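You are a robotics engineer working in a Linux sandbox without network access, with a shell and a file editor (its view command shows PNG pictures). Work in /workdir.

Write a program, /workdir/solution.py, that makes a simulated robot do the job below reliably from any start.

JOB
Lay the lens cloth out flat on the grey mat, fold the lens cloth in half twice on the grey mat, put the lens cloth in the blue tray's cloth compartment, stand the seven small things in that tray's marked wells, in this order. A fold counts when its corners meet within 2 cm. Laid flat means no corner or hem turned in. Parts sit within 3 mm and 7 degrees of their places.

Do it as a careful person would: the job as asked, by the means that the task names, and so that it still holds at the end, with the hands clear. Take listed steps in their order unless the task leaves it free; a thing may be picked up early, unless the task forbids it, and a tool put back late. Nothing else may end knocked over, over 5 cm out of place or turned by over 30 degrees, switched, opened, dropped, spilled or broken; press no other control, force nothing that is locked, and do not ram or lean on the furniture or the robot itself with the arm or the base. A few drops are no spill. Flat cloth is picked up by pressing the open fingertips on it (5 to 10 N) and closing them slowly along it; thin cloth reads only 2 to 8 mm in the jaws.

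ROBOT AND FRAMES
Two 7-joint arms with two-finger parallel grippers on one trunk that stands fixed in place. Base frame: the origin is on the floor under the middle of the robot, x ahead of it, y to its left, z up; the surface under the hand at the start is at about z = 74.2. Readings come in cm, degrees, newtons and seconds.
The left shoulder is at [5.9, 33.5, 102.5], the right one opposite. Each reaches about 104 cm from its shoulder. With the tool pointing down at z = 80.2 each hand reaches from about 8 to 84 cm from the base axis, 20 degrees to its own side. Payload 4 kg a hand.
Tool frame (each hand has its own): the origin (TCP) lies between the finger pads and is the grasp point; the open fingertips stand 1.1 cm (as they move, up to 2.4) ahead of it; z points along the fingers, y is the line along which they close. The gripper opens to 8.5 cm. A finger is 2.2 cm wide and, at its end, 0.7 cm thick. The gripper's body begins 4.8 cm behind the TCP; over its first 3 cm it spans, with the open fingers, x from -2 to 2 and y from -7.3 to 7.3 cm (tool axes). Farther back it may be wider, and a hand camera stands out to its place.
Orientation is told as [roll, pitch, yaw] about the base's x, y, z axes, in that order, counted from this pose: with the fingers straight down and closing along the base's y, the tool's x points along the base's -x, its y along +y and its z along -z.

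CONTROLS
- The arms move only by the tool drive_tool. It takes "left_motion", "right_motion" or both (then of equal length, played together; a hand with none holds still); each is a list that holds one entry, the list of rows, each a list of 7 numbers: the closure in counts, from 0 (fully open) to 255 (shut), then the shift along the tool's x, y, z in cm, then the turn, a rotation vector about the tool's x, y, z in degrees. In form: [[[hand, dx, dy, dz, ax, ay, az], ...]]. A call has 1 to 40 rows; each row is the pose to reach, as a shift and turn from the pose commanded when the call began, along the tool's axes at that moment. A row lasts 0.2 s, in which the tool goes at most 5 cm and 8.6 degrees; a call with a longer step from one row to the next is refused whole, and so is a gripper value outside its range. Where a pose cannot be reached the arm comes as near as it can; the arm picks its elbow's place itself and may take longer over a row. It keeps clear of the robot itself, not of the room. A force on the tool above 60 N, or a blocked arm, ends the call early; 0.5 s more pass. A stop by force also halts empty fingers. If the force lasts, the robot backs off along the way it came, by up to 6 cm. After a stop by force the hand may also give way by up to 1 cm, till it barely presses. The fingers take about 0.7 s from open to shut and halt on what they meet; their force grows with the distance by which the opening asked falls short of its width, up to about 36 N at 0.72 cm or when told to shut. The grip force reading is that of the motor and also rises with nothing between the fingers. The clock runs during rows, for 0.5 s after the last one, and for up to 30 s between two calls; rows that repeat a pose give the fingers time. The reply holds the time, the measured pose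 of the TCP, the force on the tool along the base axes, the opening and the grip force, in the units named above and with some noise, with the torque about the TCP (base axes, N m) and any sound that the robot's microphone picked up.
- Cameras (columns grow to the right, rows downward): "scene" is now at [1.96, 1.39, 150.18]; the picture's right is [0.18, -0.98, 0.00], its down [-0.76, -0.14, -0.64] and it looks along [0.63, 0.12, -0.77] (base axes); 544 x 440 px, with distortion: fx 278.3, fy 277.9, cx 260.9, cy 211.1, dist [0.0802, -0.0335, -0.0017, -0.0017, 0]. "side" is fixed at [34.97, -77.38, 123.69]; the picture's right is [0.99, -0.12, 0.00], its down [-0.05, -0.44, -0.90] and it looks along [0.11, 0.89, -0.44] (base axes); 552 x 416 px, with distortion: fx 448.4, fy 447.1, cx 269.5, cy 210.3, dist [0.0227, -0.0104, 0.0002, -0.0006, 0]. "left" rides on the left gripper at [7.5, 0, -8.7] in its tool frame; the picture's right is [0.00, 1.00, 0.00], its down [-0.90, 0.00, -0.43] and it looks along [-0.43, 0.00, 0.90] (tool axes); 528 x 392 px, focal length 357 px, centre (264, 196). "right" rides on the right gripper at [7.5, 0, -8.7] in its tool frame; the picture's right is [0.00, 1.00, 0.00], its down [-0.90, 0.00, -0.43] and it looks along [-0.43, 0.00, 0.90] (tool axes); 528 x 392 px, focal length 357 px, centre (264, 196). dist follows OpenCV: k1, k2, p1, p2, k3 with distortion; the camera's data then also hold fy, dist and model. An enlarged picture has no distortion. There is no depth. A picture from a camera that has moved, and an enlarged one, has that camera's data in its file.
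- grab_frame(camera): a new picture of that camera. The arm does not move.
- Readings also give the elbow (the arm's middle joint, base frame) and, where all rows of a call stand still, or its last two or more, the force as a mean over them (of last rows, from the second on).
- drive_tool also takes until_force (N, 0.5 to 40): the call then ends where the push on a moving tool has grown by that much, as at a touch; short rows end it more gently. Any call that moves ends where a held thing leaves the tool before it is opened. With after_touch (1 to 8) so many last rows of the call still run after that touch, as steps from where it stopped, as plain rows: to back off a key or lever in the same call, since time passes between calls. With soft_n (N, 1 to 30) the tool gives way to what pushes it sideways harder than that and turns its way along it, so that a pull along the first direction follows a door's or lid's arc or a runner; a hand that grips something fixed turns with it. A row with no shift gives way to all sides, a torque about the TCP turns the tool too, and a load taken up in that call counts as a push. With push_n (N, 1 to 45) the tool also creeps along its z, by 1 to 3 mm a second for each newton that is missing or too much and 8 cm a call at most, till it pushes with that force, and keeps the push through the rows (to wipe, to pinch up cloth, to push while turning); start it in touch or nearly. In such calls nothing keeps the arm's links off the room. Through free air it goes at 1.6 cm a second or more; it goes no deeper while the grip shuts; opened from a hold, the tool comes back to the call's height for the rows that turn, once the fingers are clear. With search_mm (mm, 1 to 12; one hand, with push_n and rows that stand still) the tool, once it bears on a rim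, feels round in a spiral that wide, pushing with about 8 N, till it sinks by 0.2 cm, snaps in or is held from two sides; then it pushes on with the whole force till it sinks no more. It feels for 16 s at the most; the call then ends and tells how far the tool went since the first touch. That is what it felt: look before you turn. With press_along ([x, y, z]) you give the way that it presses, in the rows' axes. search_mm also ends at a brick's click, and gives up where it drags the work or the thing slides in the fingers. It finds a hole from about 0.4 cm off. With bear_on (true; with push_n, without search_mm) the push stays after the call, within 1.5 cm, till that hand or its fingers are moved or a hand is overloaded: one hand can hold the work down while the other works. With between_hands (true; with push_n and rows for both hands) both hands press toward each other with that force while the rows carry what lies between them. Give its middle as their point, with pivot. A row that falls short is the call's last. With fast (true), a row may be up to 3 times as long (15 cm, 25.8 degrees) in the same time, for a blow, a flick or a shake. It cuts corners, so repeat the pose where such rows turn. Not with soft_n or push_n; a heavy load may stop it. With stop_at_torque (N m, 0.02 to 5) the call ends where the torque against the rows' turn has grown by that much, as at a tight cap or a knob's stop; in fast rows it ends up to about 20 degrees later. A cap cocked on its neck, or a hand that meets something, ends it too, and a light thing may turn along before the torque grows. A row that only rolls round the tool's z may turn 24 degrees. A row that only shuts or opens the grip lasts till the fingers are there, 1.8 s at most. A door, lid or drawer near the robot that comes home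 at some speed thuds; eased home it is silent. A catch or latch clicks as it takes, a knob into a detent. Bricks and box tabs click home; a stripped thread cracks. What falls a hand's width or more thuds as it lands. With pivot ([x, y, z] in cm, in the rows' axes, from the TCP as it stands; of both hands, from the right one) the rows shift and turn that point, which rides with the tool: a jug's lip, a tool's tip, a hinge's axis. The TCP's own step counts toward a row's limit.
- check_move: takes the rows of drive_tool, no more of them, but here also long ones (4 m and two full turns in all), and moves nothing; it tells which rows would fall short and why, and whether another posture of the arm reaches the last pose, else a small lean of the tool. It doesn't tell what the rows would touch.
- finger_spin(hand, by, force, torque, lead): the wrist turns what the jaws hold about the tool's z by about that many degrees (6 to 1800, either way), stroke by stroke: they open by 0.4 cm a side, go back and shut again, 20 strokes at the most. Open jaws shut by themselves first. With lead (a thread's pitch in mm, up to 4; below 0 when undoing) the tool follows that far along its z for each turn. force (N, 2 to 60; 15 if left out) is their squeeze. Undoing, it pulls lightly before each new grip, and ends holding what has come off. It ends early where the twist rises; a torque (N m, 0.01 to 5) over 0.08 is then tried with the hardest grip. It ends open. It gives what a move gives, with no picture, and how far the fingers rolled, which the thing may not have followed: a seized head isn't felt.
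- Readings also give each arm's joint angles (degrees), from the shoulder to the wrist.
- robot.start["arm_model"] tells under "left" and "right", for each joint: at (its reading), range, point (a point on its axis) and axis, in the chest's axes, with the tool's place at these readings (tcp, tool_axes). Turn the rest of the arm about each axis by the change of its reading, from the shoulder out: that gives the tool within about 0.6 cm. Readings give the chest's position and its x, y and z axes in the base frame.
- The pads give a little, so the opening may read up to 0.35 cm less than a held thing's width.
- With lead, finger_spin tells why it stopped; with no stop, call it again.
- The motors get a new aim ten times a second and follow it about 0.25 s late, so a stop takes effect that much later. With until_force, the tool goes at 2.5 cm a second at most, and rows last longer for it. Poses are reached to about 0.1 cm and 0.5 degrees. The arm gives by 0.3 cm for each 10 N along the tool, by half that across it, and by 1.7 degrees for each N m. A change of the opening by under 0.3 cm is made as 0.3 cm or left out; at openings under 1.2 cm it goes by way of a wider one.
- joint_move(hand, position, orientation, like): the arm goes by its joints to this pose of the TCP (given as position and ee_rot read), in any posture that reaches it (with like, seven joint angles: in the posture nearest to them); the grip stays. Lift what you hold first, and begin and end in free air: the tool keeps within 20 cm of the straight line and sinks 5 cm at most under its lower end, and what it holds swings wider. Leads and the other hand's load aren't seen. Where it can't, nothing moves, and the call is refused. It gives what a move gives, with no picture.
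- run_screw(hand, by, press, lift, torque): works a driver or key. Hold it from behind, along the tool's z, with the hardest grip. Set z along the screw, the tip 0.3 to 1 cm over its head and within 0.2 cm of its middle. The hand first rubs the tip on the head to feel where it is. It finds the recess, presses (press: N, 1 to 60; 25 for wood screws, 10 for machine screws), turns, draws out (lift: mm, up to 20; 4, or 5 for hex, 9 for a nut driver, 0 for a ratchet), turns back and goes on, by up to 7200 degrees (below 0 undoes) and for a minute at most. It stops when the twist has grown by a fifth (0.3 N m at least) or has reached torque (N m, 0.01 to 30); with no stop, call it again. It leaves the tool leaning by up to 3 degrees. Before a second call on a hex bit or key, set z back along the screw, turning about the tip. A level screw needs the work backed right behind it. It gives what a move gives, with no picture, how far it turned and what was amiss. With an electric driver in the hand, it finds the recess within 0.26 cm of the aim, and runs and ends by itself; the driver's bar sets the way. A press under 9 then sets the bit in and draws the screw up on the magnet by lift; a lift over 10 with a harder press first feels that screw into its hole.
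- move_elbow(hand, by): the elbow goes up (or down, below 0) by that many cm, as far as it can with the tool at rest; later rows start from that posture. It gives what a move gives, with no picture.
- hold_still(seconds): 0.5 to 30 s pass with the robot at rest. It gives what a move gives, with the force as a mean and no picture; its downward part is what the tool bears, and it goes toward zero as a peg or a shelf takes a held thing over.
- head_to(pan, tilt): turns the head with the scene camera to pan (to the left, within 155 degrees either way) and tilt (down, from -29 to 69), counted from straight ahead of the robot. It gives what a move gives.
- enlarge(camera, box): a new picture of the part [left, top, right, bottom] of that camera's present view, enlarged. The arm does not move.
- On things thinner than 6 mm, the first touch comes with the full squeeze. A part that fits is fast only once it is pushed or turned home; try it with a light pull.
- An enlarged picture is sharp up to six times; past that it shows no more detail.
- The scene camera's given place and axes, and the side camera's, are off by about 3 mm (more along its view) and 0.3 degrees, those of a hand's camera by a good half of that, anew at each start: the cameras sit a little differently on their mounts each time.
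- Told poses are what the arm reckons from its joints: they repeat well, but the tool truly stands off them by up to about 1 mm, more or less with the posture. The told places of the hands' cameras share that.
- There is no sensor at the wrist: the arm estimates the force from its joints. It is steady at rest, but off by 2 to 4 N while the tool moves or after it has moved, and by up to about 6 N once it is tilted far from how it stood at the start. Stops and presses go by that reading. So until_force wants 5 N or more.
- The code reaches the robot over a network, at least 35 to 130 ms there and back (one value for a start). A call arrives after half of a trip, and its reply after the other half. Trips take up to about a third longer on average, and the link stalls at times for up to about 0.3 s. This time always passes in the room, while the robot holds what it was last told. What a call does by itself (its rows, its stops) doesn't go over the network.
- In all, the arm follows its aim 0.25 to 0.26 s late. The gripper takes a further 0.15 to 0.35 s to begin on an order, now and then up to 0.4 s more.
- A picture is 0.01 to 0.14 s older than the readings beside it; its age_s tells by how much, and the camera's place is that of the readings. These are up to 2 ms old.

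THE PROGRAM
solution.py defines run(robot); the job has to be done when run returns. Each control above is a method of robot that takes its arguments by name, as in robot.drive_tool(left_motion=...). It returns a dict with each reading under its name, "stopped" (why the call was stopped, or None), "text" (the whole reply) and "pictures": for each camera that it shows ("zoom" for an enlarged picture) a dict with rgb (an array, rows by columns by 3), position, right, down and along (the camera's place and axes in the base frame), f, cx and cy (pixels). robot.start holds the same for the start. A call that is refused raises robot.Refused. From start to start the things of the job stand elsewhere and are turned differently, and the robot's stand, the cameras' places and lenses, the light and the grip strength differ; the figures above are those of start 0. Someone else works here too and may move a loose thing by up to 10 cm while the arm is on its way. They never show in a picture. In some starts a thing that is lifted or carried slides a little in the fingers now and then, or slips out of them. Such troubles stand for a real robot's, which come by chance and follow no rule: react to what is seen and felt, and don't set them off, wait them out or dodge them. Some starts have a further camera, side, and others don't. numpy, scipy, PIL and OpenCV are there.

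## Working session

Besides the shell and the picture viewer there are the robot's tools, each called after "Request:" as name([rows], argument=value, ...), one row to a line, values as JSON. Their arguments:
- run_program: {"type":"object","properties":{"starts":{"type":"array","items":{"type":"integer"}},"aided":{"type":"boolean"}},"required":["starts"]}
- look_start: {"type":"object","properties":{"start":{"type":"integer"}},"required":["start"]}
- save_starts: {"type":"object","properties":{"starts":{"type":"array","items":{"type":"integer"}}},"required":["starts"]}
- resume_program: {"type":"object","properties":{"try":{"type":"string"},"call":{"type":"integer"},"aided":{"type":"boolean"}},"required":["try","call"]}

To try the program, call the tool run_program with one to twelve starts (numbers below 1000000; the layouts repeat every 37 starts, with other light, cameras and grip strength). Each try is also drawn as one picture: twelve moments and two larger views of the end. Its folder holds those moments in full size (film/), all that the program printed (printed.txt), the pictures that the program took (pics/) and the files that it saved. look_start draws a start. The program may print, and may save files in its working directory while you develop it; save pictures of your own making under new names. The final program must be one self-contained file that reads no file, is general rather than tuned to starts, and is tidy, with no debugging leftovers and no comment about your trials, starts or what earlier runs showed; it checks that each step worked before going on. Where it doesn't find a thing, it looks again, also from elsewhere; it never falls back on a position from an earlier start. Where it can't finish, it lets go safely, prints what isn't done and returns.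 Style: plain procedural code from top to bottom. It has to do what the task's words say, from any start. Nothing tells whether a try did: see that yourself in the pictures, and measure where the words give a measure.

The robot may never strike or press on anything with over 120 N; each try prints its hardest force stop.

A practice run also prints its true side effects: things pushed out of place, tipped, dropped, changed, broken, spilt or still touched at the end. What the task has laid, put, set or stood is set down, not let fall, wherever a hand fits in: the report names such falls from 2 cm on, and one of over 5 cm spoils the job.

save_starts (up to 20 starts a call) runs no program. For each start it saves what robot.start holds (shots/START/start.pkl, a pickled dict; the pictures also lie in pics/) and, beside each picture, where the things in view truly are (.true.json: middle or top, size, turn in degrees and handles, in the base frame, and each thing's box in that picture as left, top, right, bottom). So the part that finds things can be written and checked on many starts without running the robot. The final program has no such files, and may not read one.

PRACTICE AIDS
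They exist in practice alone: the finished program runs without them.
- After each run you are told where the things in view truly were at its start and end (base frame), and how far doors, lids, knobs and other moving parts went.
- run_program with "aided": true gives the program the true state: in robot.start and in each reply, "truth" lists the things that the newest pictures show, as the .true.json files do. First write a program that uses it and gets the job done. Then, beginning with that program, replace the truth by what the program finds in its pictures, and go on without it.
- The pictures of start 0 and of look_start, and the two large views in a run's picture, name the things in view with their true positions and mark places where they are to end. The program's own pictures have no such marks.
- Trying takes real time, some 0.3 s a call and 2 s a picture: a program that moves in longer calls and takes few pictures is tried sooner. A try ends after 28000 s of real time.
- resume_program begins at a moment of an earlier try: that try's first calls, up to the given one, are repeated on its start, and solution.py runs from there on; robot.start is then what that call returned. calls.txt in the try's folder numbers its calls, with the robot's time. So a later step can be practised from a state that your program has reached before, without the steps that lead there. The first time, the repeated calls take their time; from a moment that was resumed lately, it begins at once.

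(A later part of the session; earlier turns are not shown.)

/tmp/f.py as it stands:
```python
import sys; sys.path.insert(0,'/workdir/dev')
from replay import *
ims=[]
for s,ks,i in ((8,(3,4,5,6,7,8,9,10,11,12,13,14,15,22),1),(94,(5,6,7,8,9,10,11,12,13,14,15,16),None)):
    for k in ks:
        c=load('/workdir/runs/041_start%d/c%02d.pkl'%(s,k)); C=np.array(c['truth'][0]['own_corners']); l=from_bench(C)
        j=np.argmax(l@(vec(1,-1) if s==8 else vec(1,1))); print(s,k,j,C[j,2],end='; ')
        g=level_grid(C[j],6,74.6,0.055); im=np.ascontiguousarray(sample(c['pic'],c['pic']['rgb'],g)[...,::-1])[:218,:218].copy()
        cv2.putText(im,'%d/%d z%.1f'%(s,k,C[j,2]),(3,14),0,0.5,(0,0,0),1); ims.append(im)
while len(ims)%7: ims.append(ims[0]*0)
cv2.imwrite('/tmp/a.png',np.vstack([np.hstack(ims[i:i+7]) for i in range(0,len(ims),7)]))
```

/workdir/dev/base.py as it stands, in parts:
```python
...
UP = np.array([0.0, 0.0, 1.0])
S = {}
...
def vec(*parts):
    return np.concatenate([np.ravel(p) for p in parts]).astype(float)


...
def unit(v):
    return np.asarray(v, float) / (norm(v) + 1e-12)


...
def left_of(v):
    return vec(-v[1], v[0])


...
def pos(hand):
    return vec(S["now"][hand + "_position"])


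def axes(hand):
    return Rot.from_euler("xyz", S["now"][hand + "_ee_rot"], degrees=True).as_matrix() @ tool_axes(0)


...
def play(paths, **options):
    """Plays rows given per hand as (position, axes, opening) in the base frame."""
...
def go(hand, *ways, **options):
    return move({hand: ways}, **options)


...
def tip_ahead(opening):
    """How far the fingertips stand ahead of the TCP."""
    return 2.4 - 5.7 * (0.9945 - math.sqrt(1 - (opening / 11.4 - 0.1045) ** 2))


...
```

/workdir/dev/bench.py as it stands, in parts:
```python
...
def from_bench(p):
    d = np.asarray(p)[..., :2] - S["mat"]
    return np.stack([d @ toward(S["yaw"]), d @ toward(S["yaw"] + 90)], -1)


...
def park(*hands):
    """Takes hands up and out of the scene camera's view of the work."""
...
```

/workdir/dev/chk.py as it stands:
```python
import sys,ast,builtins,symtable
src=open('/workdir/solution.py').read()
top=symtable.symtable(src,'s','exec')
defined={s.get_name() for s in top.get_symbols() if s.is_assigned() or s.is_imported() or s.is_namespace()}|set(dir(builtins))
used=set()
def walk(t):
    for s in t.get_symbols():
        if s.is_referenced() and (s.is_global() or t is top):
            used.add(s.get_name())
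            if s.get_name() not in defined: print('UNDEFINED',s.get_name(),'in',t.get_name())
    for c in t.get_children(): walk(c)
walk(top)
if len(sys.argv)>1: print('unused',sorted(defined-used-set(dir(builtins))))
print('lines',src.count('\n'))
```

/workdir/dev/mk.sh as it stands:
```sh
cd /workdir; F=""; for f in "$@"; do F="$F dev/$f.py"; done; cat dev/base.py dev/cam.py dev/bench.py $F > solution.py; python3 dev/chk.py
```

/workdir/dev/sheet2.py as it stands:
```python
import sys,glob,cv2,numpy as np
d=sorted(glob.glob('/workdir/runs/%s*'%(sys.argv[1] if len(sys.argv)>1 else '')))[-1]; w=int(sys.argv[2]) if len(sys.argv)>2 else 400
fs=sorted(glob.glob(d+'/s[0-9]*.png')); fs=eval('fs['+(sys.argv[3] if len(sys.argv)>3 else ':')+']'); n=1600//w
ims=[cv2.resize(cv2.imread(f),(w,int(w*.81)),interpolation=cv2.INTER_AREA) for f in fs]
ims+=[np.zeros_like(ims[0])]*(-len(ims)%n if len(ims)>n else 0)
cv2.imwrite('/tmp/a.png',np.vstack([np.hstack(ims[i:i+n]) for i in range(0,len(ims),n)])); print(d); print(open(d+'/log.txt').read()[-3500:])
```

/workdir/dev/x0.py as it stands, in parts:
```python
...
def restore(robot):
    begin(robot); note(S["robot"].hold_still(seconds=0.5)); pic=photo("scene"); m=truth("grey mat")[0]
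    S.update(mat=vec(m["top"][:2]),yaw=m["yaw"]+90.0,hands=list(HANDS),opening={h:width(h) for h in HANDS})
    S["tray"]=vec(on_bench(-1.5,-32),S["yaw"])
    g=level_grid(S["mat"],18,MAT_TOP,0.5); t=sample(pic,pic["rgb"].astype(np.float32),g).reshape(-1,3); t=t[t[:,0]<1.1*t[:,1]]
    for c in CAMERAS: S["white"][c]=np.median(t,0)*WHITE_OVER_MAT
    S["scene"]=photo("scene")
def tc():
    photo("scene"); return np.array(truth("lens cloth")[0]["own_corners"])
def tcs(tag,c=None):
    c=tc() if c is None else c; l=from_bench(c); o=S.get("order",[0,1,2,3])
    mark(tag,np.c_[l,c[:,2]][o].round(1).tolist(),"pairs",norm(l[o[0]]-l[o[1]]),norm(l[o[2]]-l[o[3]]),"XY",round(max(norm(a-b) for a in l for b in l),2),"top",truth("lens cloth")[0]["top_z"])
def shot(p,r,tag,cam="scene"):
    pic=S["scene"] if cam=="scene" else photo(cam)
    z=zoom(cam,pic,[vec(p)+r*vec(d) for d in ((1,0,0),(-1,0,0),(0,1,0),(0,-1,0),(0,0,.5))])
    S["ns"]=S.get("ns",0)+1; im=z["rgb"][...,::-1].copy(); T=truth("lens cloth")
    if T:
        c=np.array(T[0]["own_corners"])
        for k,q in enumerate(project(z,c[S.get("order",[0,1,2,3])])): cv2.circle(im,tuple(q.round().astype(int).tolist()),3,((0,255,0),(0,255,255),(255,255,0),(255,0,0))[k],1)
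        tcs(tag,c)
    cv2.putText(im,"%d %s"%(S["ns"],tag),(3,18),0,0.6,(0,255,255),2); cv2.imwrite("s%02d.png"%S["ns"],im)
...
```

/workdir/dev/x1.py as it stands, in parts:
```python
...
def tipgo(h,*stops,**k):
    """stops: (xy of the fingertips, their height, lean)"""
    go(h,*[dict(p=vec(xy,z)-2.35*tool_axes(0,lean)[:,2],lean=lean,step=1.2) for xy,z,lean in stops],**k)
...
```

Request:
resume_program(try="050_start40", call=166, aided=true)

```text
start 40: the program ran to its end; ended at 350 s after 9 calls; force stops 0; side effects: none; picture: runs/051_start40/film.png
truly, at the start (base frame, cm): lens cloth middle [67.0, 28.2, 75.9], its own corners [[61.4, 36.9, 74.1], [68.5, 30.5, 74.1], [72.9, 15.4, 74.1], [63.7, 25.0, 76.2]], 20% lying open; grey mat top [51.5, -5.5, 74.2], turned -90.0 degrees; blue tray's cloth compartment top [44.8, -37.5, 74.4], turned -90.0 degrees; air blower middle [49.9, 32.1, 79.2], turned -85.0 degrees; lens fluid bottle middle [42.6, 27.9, 78.6], turned -23.0 degrees; swab tube middle [37.2, 18.6, 78.5], turned -102.0 degrees; pen torch middle [35.2, 23.0, 78.1], turned -118.0 degrees; lens brush middle [44.2, 23.0, 78.4], turned -74.0 degrees; cover glass box middle [48.1, 17.1, 76.5], turned -14.0 degrees; cover glass box middle [37.0, 38.6, 76.5], turned 97.0 degrees
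truly, at the end (base frame, cm): lens cloth middle [49.8, 5.7, 74.6], its own corners [[45.2, 16.0, 74.2], [44.2, 10.6, 75.5], [42.9, 10.9, 74.3], [43.0, 11.6, 74.3]], 28% lying open; grey mat top [51.5, -5.5, 74.2], turned -90.0 degrees; blue tray's cloth compartment top [44.8, -37.5, 74.4], turned -90.0 degrees; air blower middle [49.9, 32.1, 79.2], turned -85.0 degrees; lens fluid bottle middle [42.6, 27.9, 78.6], turned -23.0 degrees; swab tube middle [37.2, 18.6, 78.5], turned -102.0 degrees; pen torch middle [35.2, 23.0, 78.1], turned -118.0 degrees; lens brush middle [44.2, 23.0, 78.4], turned -74.0 degrees; cover glass box middle [48.1, 17.1, 76.5], turned -14.0 degrees; cover glass box middle [37.0, 38.6, 76.5], turned 97.0 degrees; lens care tray middle [50.0, -37.5, 75.7], turned -90.0 degrees
```

```bash
cd /workdir; python3 dev/sheet2.py 051 530
```

```text
/workdir/runs/051_start40
#9 t=350 rt=34 end [[-7.3, 16.1, 75.5], [-6.3, 21.5, 74.2], [-8.6, 16.4, 74.3], [-8.5, 17.1, 74.3]] pairs 5.49 0.71 XY 5.59 top 77.2
```

View /tmp/a.png

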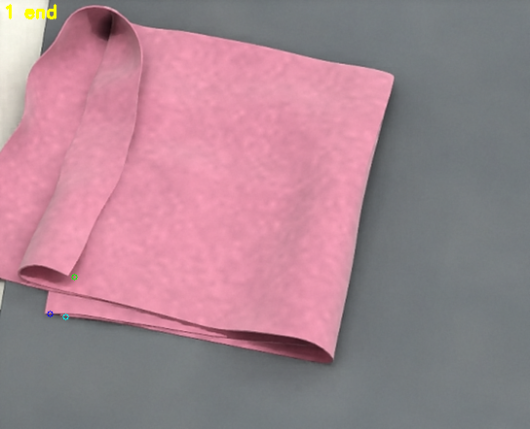

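```bash
cd /workdir; cat > dev/e36.py <<'E'
def run(robot):
    restore(robot); S["opening"]["right"]=0; c=tc(); S["order"]=list(np.argsort(from_bench(c)[:,1]+0.01*c[:,2]))
    h="right"; r,l=vec(40.55,-18.35),vec(42.95,11.05); way=unit(l-r); inw=-left_of(way); mid=(r+l)/2+6.5*inw; M=vec(mid,75)
    tipgo(h,(mid-7*way,78.5,0*way),(mid-3*way,81.5,0*way),(mid,82.3,0*way),(mid+5*way,81.5,0*way),(mid+8.5*way,78.5,0*way),(mid+9.0*way,75.5,0*way),rest=1); tcs("down")
    p,R=pos(h),axes(h)
    play({h:[(p-vec(g/2*way,tip_ahead(0)-tip_ahead(g)),R,g) for g in list(np.linspace(0.6,6,10))+[6]*6]}); shot(M+vec(7*way,0),11,"Qopen"); shot(M+vec(7*way,0),11,"Qopen","side")
    go(h,dict(p=pos(h)+vec(3*way,3),step=0.5),rest=2); shot(M+vec(7*way,0),11,"away")
    go(h,dict(p=pos(h)+7*UP,step=2)); park(h); shot(M+vec(7*way,0),11,"end")
E
sed -i 's/    pic=S\["scene"\] if cam=="scene" else photo(cam)/    try: pic=S["scene"] if cam=="scene" else photo(cam)\n    except Exception as e: return print("no",cam)/; s/for c in CAMERAS: S\["white"\]/for c in CAMERAS+("side",): S["white"]/' dev/x0.py
sh dev/mk.sh see cloth fold dbg x0 x1 e36
```

```text
lines 1296
```

Request:
resume_program(try="046_start40", call=157, aided=true)

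```text
start 40: the program ran to its end; ended at 343 s after 15 calls; force stops 0; side effects: none; picture: runs/052_start40/film.png
truly, at the start (base frame, cm): lens cloth middle [67.0, 28.2, 75.9], its own corners [[61.4, 36.9, 74.1], [68.5, 30.5, 74.1], [72.9, 15.4, 74.1], [63.7, 25.0, 76.2]], 20% lying open; grey mat top [51.5, -5.5, 74.2], turned -90.0 degrees; blue tray's cloth compartment top [44.8, -37.5, 74.4], turned -90.0 degrees; air blower middle [49.9, 32.1, 79.2], turned -85.0 degrees; lens fluid bottle middle [42.6, 27.9, 78.6], turned -23.0 degrees; swab tube middle [37.2, 18.6, 78.5], turned -102.0 degrees; pen torch middle [35.2, 23.0, 78.1], turned -118.0 degrees; lens brush middle [44.2, 23.0, 78.4], turned -74.0 degrees; cover glass box middle [48.1, 17.1, 76.5], turned -14.0 degrees; cover glass box middle [37.0, 38.6, 76.5], turned 97.0 degrees
truly, at the end (base frame, cm): lens cloth middle [48.9, 2.2, 74.6], its own corners [[41.9, 2.4, 75.0], [42.2, 1.8, 74.8], [43.0, 10.9, 74.3], [42.9, 11.3, 74.3]], 26% lying open; grey mat top [51.5, -5.5, 74.2], turned -90.0 degrees; blue tray's cloth compartment top [44.8, -37.5, 74.4], turned -90.0 degrees; air blower middle [49.9, 32.1, 79.2], turned -85.0 degrees; lens fluid bottle middle [42.6, 27.9, 78.6], turned -23.0 degrees; swab tube middle [37.2, 18.6, 78.5], turned -102.0 degrees; pen torch middle [35.2, 23.0, 78.1], turned -118.0 degrees; lens brush middle [44.2, 23.0, 78.4], turned -74.0 degrees; cover glass box middle [48.1, 17.1, 76.5], turned -14.0 degrees; cover glass box middle [37.0, 38.6, 76.5], turned 97.0 degrees; lens care tray middle [50.0, -37.5, 75.7], turned -90.0 degrees
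```

```bash
cd /workdir; python3 dev/sheet2.py 052 400
```

```text
/workdir/runs/052_start40
#6 t=330 rt=34 down [[-8.5, 9.6, 77.3], [-8.1, 9.6, 77.1], [-8.5, 16.4, 74.3], [-8.6, 16.8, 74.3]] pairs 0.4 0.41 XY 7.22 top 78.1
#8 t=334 rt=52 Qopen [[-9.7, 8.0, 75.0], [-9.3, 7.3, 74.9], [-8.5, 16.4, 74.3], [-8.6, 16.8, 74.3]] pairs 0.81 0.41 XY 9.53 top 76.7
#10 t=334 rt=54 Qopen [[-9.7, 8.0, 75.0], [-9.3, 7.3, 74.9], [-8.5, 16.4, 74.3], [-8.6, 16.8, 74.3]] pairs 0.81 0.41 XY 9.53 top 76.7
#12 t=337 rt=61 away [[-9.6, 7.9, 75.0], [-9.3, 7.3, 74.8], [-8.5, 16.4, 74.3], [-8.6, 16.8, 74.3]] pairs 0.67 0.41 XY 9.53 top 76.5
#15 t=343 rt=67 end [[-9.6, 7.9, 75.0], [-9.3, 7.3, 74.8], [-8.5, 16.4, 74.3], [-8.6, 16.8, 74.3]] pairs 0.67 0.41 XY 9.53 top 76.5
```

View /tmp/a.png

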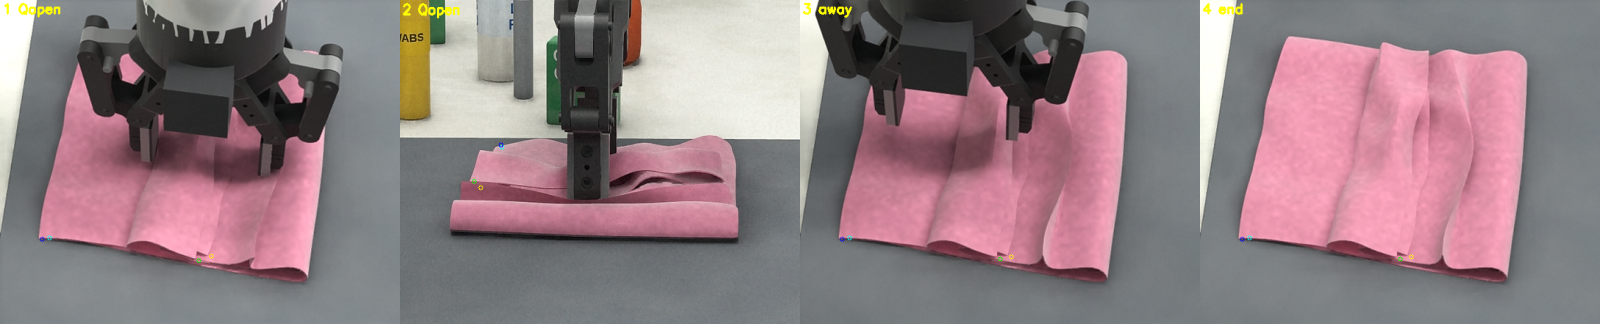

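```bash
cd /workdir; ls; ls dev; wc -l dev/*.py; cat dev/mk.sh
```

```text
dev
pics
runs
shots
solution.py
start0
summ.py
base.py
bench.py
cam.py
chk.py
cloth.py
dbg.py
dcloth.py
dthings.py
e1.py
e10.py
e11.py
e12.py
e13.py
e14.py
e15.py
e16.py
e17.py
e18.py
e19.py
e2.py
e20.py
e21.py
e22.py
e23.py
e24.py
e25.py
e26.py
e27.py
e28.py
e29.py
e3.py
e30.py
e31.py
e32.py
e33.py
e34.py
e35.py
e36.py
e4.py
e5.py
e6.py
e7.py
e8.py
e9.py
ecommon.py
fold.py
fold_041.py
fold_old.py
lib.py
log.sh
mk.sh
replay.py
rs.py
rt.py
s1.py
s2.py
s3.py
s4.py
s5.py
s6.py
see.py
sheet.py
sheet2.py
ss.py
t_col.py
t_see.py
t_see2.py
t_see3.py
t_well.py
t_well2.py
things.py
tobs.py
truths.py
vs.py
x0.py
x1.py
   239 dev/base.py
   154 dev/bench.py
    86 dev/cam.py
    14 dev/chk.py
   338 dev/cloth.py
    44 dev/dbg.py
    29 dev/dcloth.py
    28 dev/dthings.py
    21 dev/e1.py
    19 dev/e10.py
    27 dev/e11.py
    27 dev/e12.py
    21 dev/e13.py
    23 dev/e14.py
    15 dev/e15.py
    27 dev/e16.py
    20 dev/e17.py
    19 dev/e18.py
    17 dev/e19.py
    28 dev/e2.py
    13 dev/e20.py
    24 dev/e21.py
    26 dev/e22.py
    39 dev/e23.py
    21 dev/e24.py
    20 dev/e25.py
    22 dev/e26.py
    16 dev/e27.py
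    22 dev/e28.py
    26 dev/e29.py
    49 dev/e3.py
    12 dev/e30.py
    12 dev/e31.py
    10 dev/e32.py
     6 dev/e33.py
     6 dev/e34.py
     4 dev/e35.py
     8 dev/e36.py
    84 dev/e4.py
    25 dev/e5.py
    41 dev/e6.py
    39 dev/e7.py
    42 dev/e8.py
    32 dev/e9.py
    24 dev/ecommon.py
    87 dev/fold.py
   122 dev/fold_041.py
   137 dev/fold_old.py
     4 dev/lib.py
    11 dev/replay.py
    17 dev/rs.py
    15 dev/rt.py
    21 dev/s1.py
    11 dev/s2.py
     9 dev/s3.py
    40 dev/s4.py
    64 dev/s5.py
     8 dev/s6.py
   291 dev/see.py
    20 dev/sheet.py
     6 dev/sheet2.py
     6 dev/ss.py
    23 dev/t_col.py
    25 dev/t_see.py
    13 dev/t_see2.py
    20 dev/t_see3.py
    13 dev/t_well.py
    26 dev/t_well2.py
   217 dev/things.py
     8 dev/tobs.py
     9 dev/truths.py
    11 dev/vs.py
    27 dev/x0.py
    22 dev/x1.py
  3102 total
cd /workdir; F=""; for f in "$@"; do F="$F dev/$f.py"; done; cat dev/base.py dev/cam.py dev/bench.py $F > solution.py; python3 dev/chk.py
```

```bash
cd /workdir/dev; cat base.py cam.py
```

```text
import itertools
import math
import re

import cv2
import numpy as np
from scipy import ndimage, optimize
from scipy.spatial.transform import Rotation as Rot

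HANDS = ("left", "right")
CAMERAS = ("left", "right", "scene")
OTHER = {"left": "right", "right": "left"}
SIDE = {"left": 1, "right": -1}
SHOULDER = {"left": np.array([6.0, 33.0, 102.5]), "right": np.array([6.0, -33.0, 102.5])}
UPPER_ARM, FOREARM, WRIST_TO_TCP = 42.08, 31.43, 30.95
ARM_SPAN = (25.0, 71.0)
WRIST_SWING = 160.0
FULL_OPENING = 8.53
TABLE_TOP = 74.0
MAT_TOP = 74.2
MAT_HALF = 19.0
WHITE_OVER_MAT = np.array([2.22, 2.14, 1.99])
CLOTH_SIDE = 30.0
CELL = 0.2
PINCH_OPENING = 5.5
UP = np.array([0.0, 0.0, 1.0])
S = {}


# ---------------------------------------------------------------- geometry

def vec(*parts):
    return np.concatenate([np.ravel(p) for p in parts]).astype(float)


def norm(v):
    return float(np.linalg.norm(v))


def unit(v):
    return np.asarray(v, float) / (norm(v) + 1e-12)


def heading(v):
    return math.degrees(math.atan2(v[1], v[0]))


def toward(degrees):
    return vec(math.cos(math.radians(degrees)), math.sin(math.radians(degrees)))


def left_of(v):
    return vec(-v[1], v[0])


def wrap(degrees, period=360.0):
    return (degrees + period / 2) % period - period / 2


def tool_axes(yaw, lean=(0.0, 0.0)):
    """Tool axes for a yaw and a lean (a level vector in degrees: where the fingers point)."""
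    tilt = Rot.from_rotvec([lean[1], -lean[0], 0.0], degrees=True)
    return (tilt * Rot.from_euler("z", yaw, degrees=True)).as_matrix() @ np.diag([-1.0, 1.0, -1.0])


def angle_between(a, b):
    return math.degrees(math.acos(np.clip((np.trace(a.T @ b) - 1) / 2, -1, 1)))


# ---------------------------------------------------------------- arms

def note(reply):
    S["now"] = reply
    return reply


def pos(hand):
    return vec(S["now"][hand + "_position"])


def axes(hand):
    return Rot.from_euler("xyz", S["now"][hand + "_ee_rot"], degrees=True).as_matrix() @ tool_axes(0)


def width(hand):
    return S["now"][hand + "_grip_width"]


def bearing(hand, p):
    return heading(p[:2] - SHOULDER[hand][:2])


def attitude(hand):
    """Present yaw (unwound as the wrist joint stands) and lean."""
    R = axes(hand)
    lean = unit(R[:2, 2]) * math.degrees(math.acos(np.clip(-R[2, 2], -1, 1)))
    yaw = heading(-(tool_axes(0) @ tool_axes(0, lean).T @ R)[:, 0])
    wrist = S["now"][hand + "_joint angles"][6]
    expected = bearing(hand, pos(hand)) - 180 + (wrist if hand == "right" else -wrist)
    return expected + wrap(yaw - expected), lean


def wrist_yaw(hand, p, yaw):
    """The same yaw, unwound into the wrist's range at p."""
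    middle = bearing(hand, p) - 180
    return middle + wrap(yaw - middle)


def swing(hand, p, yaw):
    """How far the wrist is turned from the middle of its range."""
    return yaw - bearing(hand, p) + 180


def wrist_place(p, lean):
    a = math.radians(norm(lean))
    return p - WRIST_TO_TCP * vec(math.sin(a) * unit(lean), -math.cos(a))


def arm_points(hand, p, lean):
    """Points along the forearm and the hand, with the elbow up."""
    wrist = wrist_place(p, lean_to_reach(hand, p, lean))
    out, span = unit(wrist - SHOULDER[hand]), norm(wrist - SHOULDER[hand])
    along = (UPPER_ARM ** 2 - FOREARM ** 2 + span ** 2) / (2 * span)
    elbow = SHOULDER[hand] + along * out + math.sqrt(max(UPPER_ARM ** 2 - along ** 2, 0)) * unit(UP - out[2] * out)
    return np.r_[np.linspace(elbow, wrist, 8), np.linspace(wrist, 0.75 * p + 0.25 * wrist, 8)]


def arms_apart(plans):
    """The least distance between the two arms' middle lines at their planned places on the bench."""
    a, b = (arm_points(h, vec(plans[h]["xy"], 76.5), plans[h]["lean"]) for h in HANDS)
    return np.linalg.norm(a[:, None] - b, axis=-1).min()


def overreach(hand, p, lean):
    """By how much the wrist would be too far from the shoulder (above 0) or too near it (below 0)."""
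    span = norm(wrist_place(p, lean) - SHOULDER[hand])
    return span - np.clip(span, *ARM_SPAN)


def lean_to_reach(hand, p, lean=(0.0, 0.0)):
    """The lean, with as much more of it to or from the shoulder as the arm needs to get to p."""
    lean = vec(lean)
    sign = np.sign(overreach(hand, p, lean))
    if not sign:
        return lean
    out, least, most = sign * toward(bearing(hand, p)), 0.0, max(80 - norm(lean), 1.0)
    for _ in range(11):
        more = (least + most) / 2
        least, most = (more, most) if sign * overreach(hand, p, lean + more * out) > 0 else (least, more)
    return lean + most * out


def counts(opening):
    return float(np.clip(255 * (1 - opening / FULL_OPENING), 0, 255))


def play(paths, **options):
    """Plays rows given per hand as (position, axes, opening) in the base frame."""
    first, total = 0, len(next(iter(paths.values())))
    while first < total:
        gap = max(max(norm(path[first][0] - pos(h)) / 4.7, angle_between(path[first][1], axes(h)) / 8.2)
                  for h, path in paths.items())
        lead = min(int(gap), 20)
        motions = {}
        for hand, path in paths.items():
            p0, R0 = pos(hand), axes(hand)
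            rows = [vec(counts(g), R0.T @ (p - p0), Rot.from_matrix(R0.T @ R).as_rotvec(degrees=True))
                    for p, R, g in path[first:first + 40 - lead]]
            rows = [vec(rows[0][0], rows[0][1:] * (k + 1) / (lead + 1)) for k in range(lead)] + rows
            motions[hand + "_motion"] = [[row.tolist() for row in rows]]
            S["opening"][hand] = FULL_OPENING * (1 - rows[-1][0] / 255)
        stopped = note(S["robot"].drive_tool(**motions, **options))["stopped"] or ""
        if stopped and "left the tool" not in stopped:
            return stopped
        row = re.search(r"row (\d+)", stopped)
        first += max(int(row.group(1)) - lead, 1) if row else 40 - lead
    return None


def move(routes, step=4.5, turn=7.8, rest=0, **options):
    """Moves hands together through waypoints: dicts with any of p, yaw, lean, opening, step."""
    at = {h: dict(zip(("yaw", "lean"), attitude(h)), p=pos(h), opening=S["opening"][h]) for h in routes}
    paths = {h: [] for h in routes}

    def between(h, a, b, t):
        p = a["p"] + t * (b["p"] - a["p"])
        lean = lean_to_reach(h, p, a["lean"] + t * (b["lean"] - a["lean"]))
        return p, tool_axes(a["yaw"] + t * (b["yaw"] - a["yaw"]), lean), b["opening"]

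    for ways in zip(*routes.values()):
        to = {h: {**at[h], "step": step, **way} for h, way in zip(routes, ways)}
        ts = np.linspace(0, 1, 41)
        effort = np.zeros(40)
        for h in routes:
            to[h]["p"], to[h]["lean"] = vec(to[h]["p"]), vec(to[h]["lean"])
            poses = [between(h, at[h], to[h], t) for t in ts]
            effort = np.maximum(effort, [max(norm(b[0] - a[0]) / to[h]["step"], angle_between(a[1], b[1]) / turn, 1e-6)
                                         for a, b in zip(poses, poses[1:])])
        done = vec(0, np.cumsum(effort))
        for t in np.interp(np.linspace(0, done[-1], math.ceil(done[-1]) + 1)[1:], done, ts):
            for h in routes:
                paths[h].append(between(h, at[h], to[h], t))
        at = to
    return play({h: path + [path[-1]] * rest for h, path in paths.items()}, **options)


def go(hand, *ways, **options):
    return move({hand: ways}, **options)


def begin(robot):
    S.update(robot=robot, now=robot.start, opening={h: FULL_OPENING for h in HANDS},
             mount=np.zeros(6), white={camera: 200.0 for camera in CAMERAS}, loose=[], stowed=[])


def settle_posture(hand, p, yaw):
    """Goes by the joints to an upright, elbow-up posture."""
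    side = 1 if hand == "right" else -1
    b = bearing(hand, p)
    like = [side * b, 20, 0, 85, 0, 75, side * wrap(yaw - b + 180)]
    note(S["robot"].joint_move(hand=hand, position=p.tolist(), orientation=[0, 0, wrap(yaw)], like=like))


def tip_ahead(opening):
    """How far the fingertips stand ahead of the TCP."""
    return 2.4 - 5.7 * (0.9945 - math.sqrt(1 - (opening / 11.4 - 0.1045) ** 2))


def gripper_gap(p, R, opening, balls):
    """The least gap between the gripper at a pose and balls given as rows of x, y, z, radius."""
    if not len(balls):
        return 99.0
    half = opening / 2
    boxes = np.array([[-1.1, 1.1, half + 0.8, -2.0, 2.4], [-1.9, 1.9, min(half + 3.2, 7.3), -4.8, -1.5],
                      [-2.0, 2.0, 7.3, -7.8, -4.8], [-4.5, 4.5, 4.5, -35.0, -7.8], [0.0, 9.2, 2.5, -11.0, -7.0]])
    x, y, z = ((balls[:, :3] - p) @ R).T[:, :, None]
    outside = np.maximum([np.maximum(boxes[:, 0] - x, x - boxes[:, 1]), abs(y) - boxes[:, 2],
                          np.maximum(boxes[:, 3] - z, z - boxes[:, 4])], 0)
    return float((np.linalg.norm(outside, axis=0) - balls[:, 3:]).min())


# ---------------------------------------------------------------- cameras

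def lens(pic):
    K = np.array([[pic["f"], 0, pic["cx"]], [0, pic.get("fy", pic["f"]), pic["cy"]], [0, 0, 1.0]])
    return K, np.asarray(pic.get("dist", np.zeros(5)), float)


def frame_of(pic):
    return np.array([pic["right"], pic["down"], pic["along"]], float)


def project(pic, points):
    """Pixel places (column, row) of points in the base frame."""
    q = (np.asarray(points, float) - pic["position"]) @ frame_of(pic).T
    depth = np.maximum(q[..., 2], 1e-3)
    x, y = q[..., 0] / depth, q[..., 1] / depth
    K, (k1, k2, p1, p2, k3) = lens(pic)
    r2 = np.minimum(x * x + y * y, 2.0)
    radial = 1 + r2 * (k1 + r2 * (k2 + r2 * k3))
    x, y = x * radial + 2 * p1 * x * y + p2 * (r2 + 2 * x * x), y * radial + p1 * (r2 + 2 * y * y) + 2 * p2 * x * y
    return np.stack([K[0, 0] * x + K[0, 2] - 0.5, K[1, 1] * y + K[1, 2] - 0.5], -1)


def rays(pic, pixels):
    pixels = np.asarray(pixels, float)
    flat = cv2.undistortPoints(pixels.reshape(-1, 1, 2) + 0.5, *lens(pic)).reshape(-1, 2)
    d = np.c_[flat, np.ones(len(flat))] @ frame_of(pic)
    return (d / np.linalg.norm(d, axis=1, keepdims=True)).reshape(pixels.shape[:-1] + (3,))


def on_level(pic, pixels, z):
    """Where the pixels' rays meet the height z."""
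    d = rays(pic, pixels)
    return (pic["position"] + d * (z - pic["position"][2]) / np.minimum(d[..., 2:], -1e-3))[..., :2]


def level_grid(centre, half, z, cell):
    """Points of a level square, laid out as seen from above with x up and y to the left."""
    steps = np.arange(half, -half - cell / 2, -cell)
    x, y = np.meshgrid(centre[0] + steps, centre[1] + steps, indexing="ij")
    return np.stack([x, y, np.full_like(x, z)], -1)


def sample(pic, image, points, outside=0):
    uv = project(pic, points).astype(np.float32)
    return cv2.remap(image, uv[..., 0], uv[..., 1], cv2.INTER_LINEAR, borderValue=outside)


def remounted(pic, mount):
    """The picture with its camera shifted (cm) and turned (degrees) along the camera's own axes."""
    frame = frame_of(pic)
    right, down, along = Rot.from_rotvec(mount[3:], degrees=True).as_matrix().T @ frame
    return {**pic, "position": pic["position"] + mount[:3] @ frame, "right": right, "down": down, "along": along}


def corrected(pic, camera):
    """The picture with its camera's true place and with "tone": its colours as shares of the table's white."""
    tone = (pic["rgb"] / S["white"][camera]).astype(np.float32)
    return {**remounted(pic, S["mount"] * (camera == "scene")), "tone": tone}


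def photo(camera):
    return corrected(S["robot"].grab_frame(camera=camera)["pictures"][camera], camera)


def zoom(camera, pic, points):
    """An enlarged picture that holds the given points; pic is the camera's present whole view."""
    size = vec(pic["rgb"].shape[1::-1])
    uv = project(pic, np.reshape(points, (-1, 3)))
    half = min(max(np.ptp(uv, axis=0) / size), 1.0) * size / 2
    middle = np.clip((uv.min(0) + uv.max(0)) / 2, half, size - half)
    reply = S["robot"].enlarge(camera=camera, box=vec(middle - half, middle + half).tolist())
    return corrected(reply["pictures"]["zoom"], camera)


def pinkness(pic):
    r, g, b = np.moveaxis(cv2.GaussianBlur(pic["tone"], (0, 0), 0.8), -1, 0)
    return np.minimum((r - g) / 0.34, (b - g) / 0.11) / (r + 0.05)


def largest(mask):
    """The largest connected part of a mask, without its specks."""
    labels, count = ndimage.label(ndimage.binary_opening(mask, np.ones((2, 2))))
    return labels == 1 + np.argmax(np.bincount(labels.ravel(), minlength=2)[1:])
```

```bash
cd /workdir/dev; cat bench.py
```

```text
# ---------------------------------------------------------------- the bench

def on_bench(x, y):
    """Base place of a point given from the mat's middle: x away from the robot, y to its left."""
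    return S["mat"] + x * toward(S["yaw"]) + y * toward(S["yaw"] + 90)


def from_bench(p):
    d = np.asarray(p)[..., :2] - S["mat"]
    return np.stack([d @ toward(S["yaw"]), d @ toward(S["yaw"] + 90)], -1)


def rough_mat(pic):
    """Middle and turn of the dark square within a light border, or None."""
    grid = level_grid((50, -15), 80, MAT_TOP, 0.5)
    rgb = sample(pic, pic["rgb"], grid).astype(np.float32)
    white = np.percentile(rgb.min(-1), 95)
    light = (rgb.min(-1) > 0.65 * white).astype(np.float32)
    grey = ((rgb.max(-1) < 0.6 * white) & (rgb.min(-1) > 0.6 * rgb.max(-1))).astype(np.float32)
    offsets = level_grid((0, 0), 31, 0, 0.5)[..., :2]
    best = (0.0, None, None)
    for yaw in range(-45, 45, 3):
        out = np.maximum(abs(offsets @ toward(yaw)), abs(offsets @ toward(yaw + 90))) - MAT_HALF
        inside, border = (out < -0.5).astype(np.float32), ((out > 0.5) & (out < 2.5)).astype(np.float32)
        score = cv2.filter2D(grey, -1, inside / inside.sum()) * cv2.filter2D(light, -1, border / border.sum())
        if score.max() > best[0]:
            best = (score.max(), grid[np.unravel_index(score.argmax(), score.shape)][:2], yaw)
    return best[1:] if best[0] > 0.4 else None


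def mat_edges(pic, middle, yaw, span):
    """Points on the mat's edges in a picture, with each one's side (0 to 3)."""
    light = pic["rgb"].astype(np.float32).min(-1)
    across = np.linspace(-span, span, 61)
    points, sides = [], []
    for side in range(4):
        out = toward(yaw + 90 * side)
        for along in np.arange(-18, 18.1, 0.5):
            line = middle + along * left_of(out) + (MAT_HALF + across[:, None]) * out
            profile = sample(pic, light, np.c_[line, np.full(61, MAT_TOP)][None], np.nan)[0]
            dark, bright = profile[:6].mean(), profile[-6:].mean()
            if bright > 1.8 * dark and np.ptp(profile) < 1.25 * (bright - dark):
                share = np.clip((profile - dark) / (bright - dark), 0, 1).mean()
                points.append(middle + along * left_of(out) + (MAT_HALF + span * (1 - 2 * share)) * out)
                sides.append(side)
    return np.reshape(points, (-1, 2)), np.array(sides)


def edge_misses(points, sides, middle, yaw):
    turn = np.radians(yaw + 90 * sides)
    return ((points - middle) * np.c_[np.cos(turn), np.sin(turn)]).sum(1) - MAT_HALF


def fit_mat(pic, middle, yaw):
    for span in (2.0, 1.0):
        points, sides = mat_edges(pic, middle, yaw, span)
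        if len(points) < 80:
            return None
        fit = optimize.least_squares(lambda v: edge_misses(points, sides, v[:2], v[2]), vec(middle, yaw),
                                     loss="soft_l1", f_scale=0.1).x
        middle, yaw = fit[:2], fit[2]
    return middle, yaw


def within_reach(hand, xy, nearest, farthest):
    d = xy - SHOULDER[hand][:2]
    return SHOULDER[hand][:2] + unit(d) * np.clip(norm(d), nearest, farthest)


def parking(hand):
    aside = np.clip(40 - SIDE[hand] * S["mat"][1], 48, 60) if len(S["hands"]) > 1 else 48
    return vec(within_reach(hand, on_bench(0, aside * SIDE[hand]), 36, 56), 108)


def park(*hands):
    """Takes hands up and out of the scene camera's view of the work."""
    routes = {}
    for h in hands or S["hands"]:
        p = parking(h)
        routes[h] = [dict(p=vec(pos(h)[:2], max(pos(h)[2], 96))),
                     dict(p=p, yaw=bearing(h, p) - 180 + 60 * SIDE[h], lean=(0, 0))]
    if move(routes):
        for h in 2 * list(routes):
            go(h, dict(p=vec(within_reach(h, pos(h)[:2], 30, norm(pos(h) - SHOULDER[h]) - 12), pos(h)[2] + 4)))
            go(h, routes[h][1])


def turn_head(xy):
    d = vec(xy) - photo("scene")["position"][:2]
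    note(S["robot"].head_to(pan=heading(d), tilt=min(math.degrees(math.atan2(76, norm(d))), 68)))
    S["scene"] = photo("scene")


def hand_view(hand, target, height, yaw):
    """A picture of the target from the hand's camera, that high above it."""
    p = vec(target[:2] + (7.5 - 0.27 * height) * toward(yaw), target[2] + height - 8.7)
    go(hand, dict(p=p, yaw=wrist_yaw(hand, p, yaw), lean=(0, 0), opening=FULL_OPENING), rest=2)
    return photo(hand)


def find_bench():
    """Finds the mat, clears the view and corrects the scene camera on the mat's edges."""
    for aim in (None, (50, 0), (40, -40), (40, 40)):
        if aim:
            turn_head(aim)
        found = rough_mat(photo("scene"))
        if found:
            break
    else:
        return False
    S["mat"], turn = found
    S["yaw"] = heading(S["mat"]) + wrap(turn - heading(S["mat"]), 90)
    S["hands"] = [h for h in HANDS if norm(S["mat"] - SHOULDER[h][:2]) < 88]
    for h in S["hands"]:
        settle_posture(h, parking(h), bearing(h, parking(h)) - 180 + 60 * SIDE[h])
    turn_head(on_bench(0, 8))
    found = rough_mat(S["scene"])
    found = found and fit_mat(S["scene"], *found)
    if not found:
        return False
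    S["mat"], S["yaw"] = found[0], S["yaw"] + wrap(found[1] - S["yaw"], 90)
    views = [("scene", zoom("scene", S["scene"], level_grid(S["mat"], 23, MAT_TOP, 23)))]
    for h in S["hands"]:
        corner = min((on_bench(x, 15 * SIDE[h]) for x in (-15, 15)),
                     key=lambda c: abs(norm(c - SHOULDER[h][:2]) - 46))
        go(h, dict(p=vec(corner, 102)))
        views += [(h, hand_view(h, vec(corner, MAT_TOP), 34, bearing(h, corner) + turn)) for turn in (90, -90)]
        park(h)
    calibrate(views)
    S["scene"] = photo("scene")
    return True


def calibrate(views):
    """Notes each camera's white, and fits the mat's pose and the scene camera's mount to the mat's edges."""
    for camera, pic in views:
        tones = sample(pic, pic["rgb"].astype(np.float32), level_grid(S["mat"], 17, MAT_TOP, 0.5), (np.nan,) * 3)
        S["white"][camera] = np.nanmedian(tones, axis=(0, 1)) * WHITE_OVER_MAT
    for span in (2.0, 0.8):
        seen = []
        for camera, pic in views:
            fixed = remounted(pic, S["mount"] * (camera == "scene"))
            points, sides = mat_edges(fixed, S["mat"], S["yaw"], span)
            if len(points):
                seen.append((camera == "scene", pic, project(fixed, np.c_[points, [MAT_TOP] * len(points)]), sides))

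        def misses(v):
            return vec(*[edge_misses(on_level(remounted(pic, v[3:] * free), uv, MAT_TOP), sides, v[:2], v[2])
                         for free, pic, uv, sides in seen], v[3:])

        fit = optimize.least_squares(misses, vec(S["mat"], S["yaw"], S["mount"]), loss="soft_l1", f_scale=0.3).x
        S.update(mat=fit[:2], yaw=fit[2], mount=fit[3:])
```

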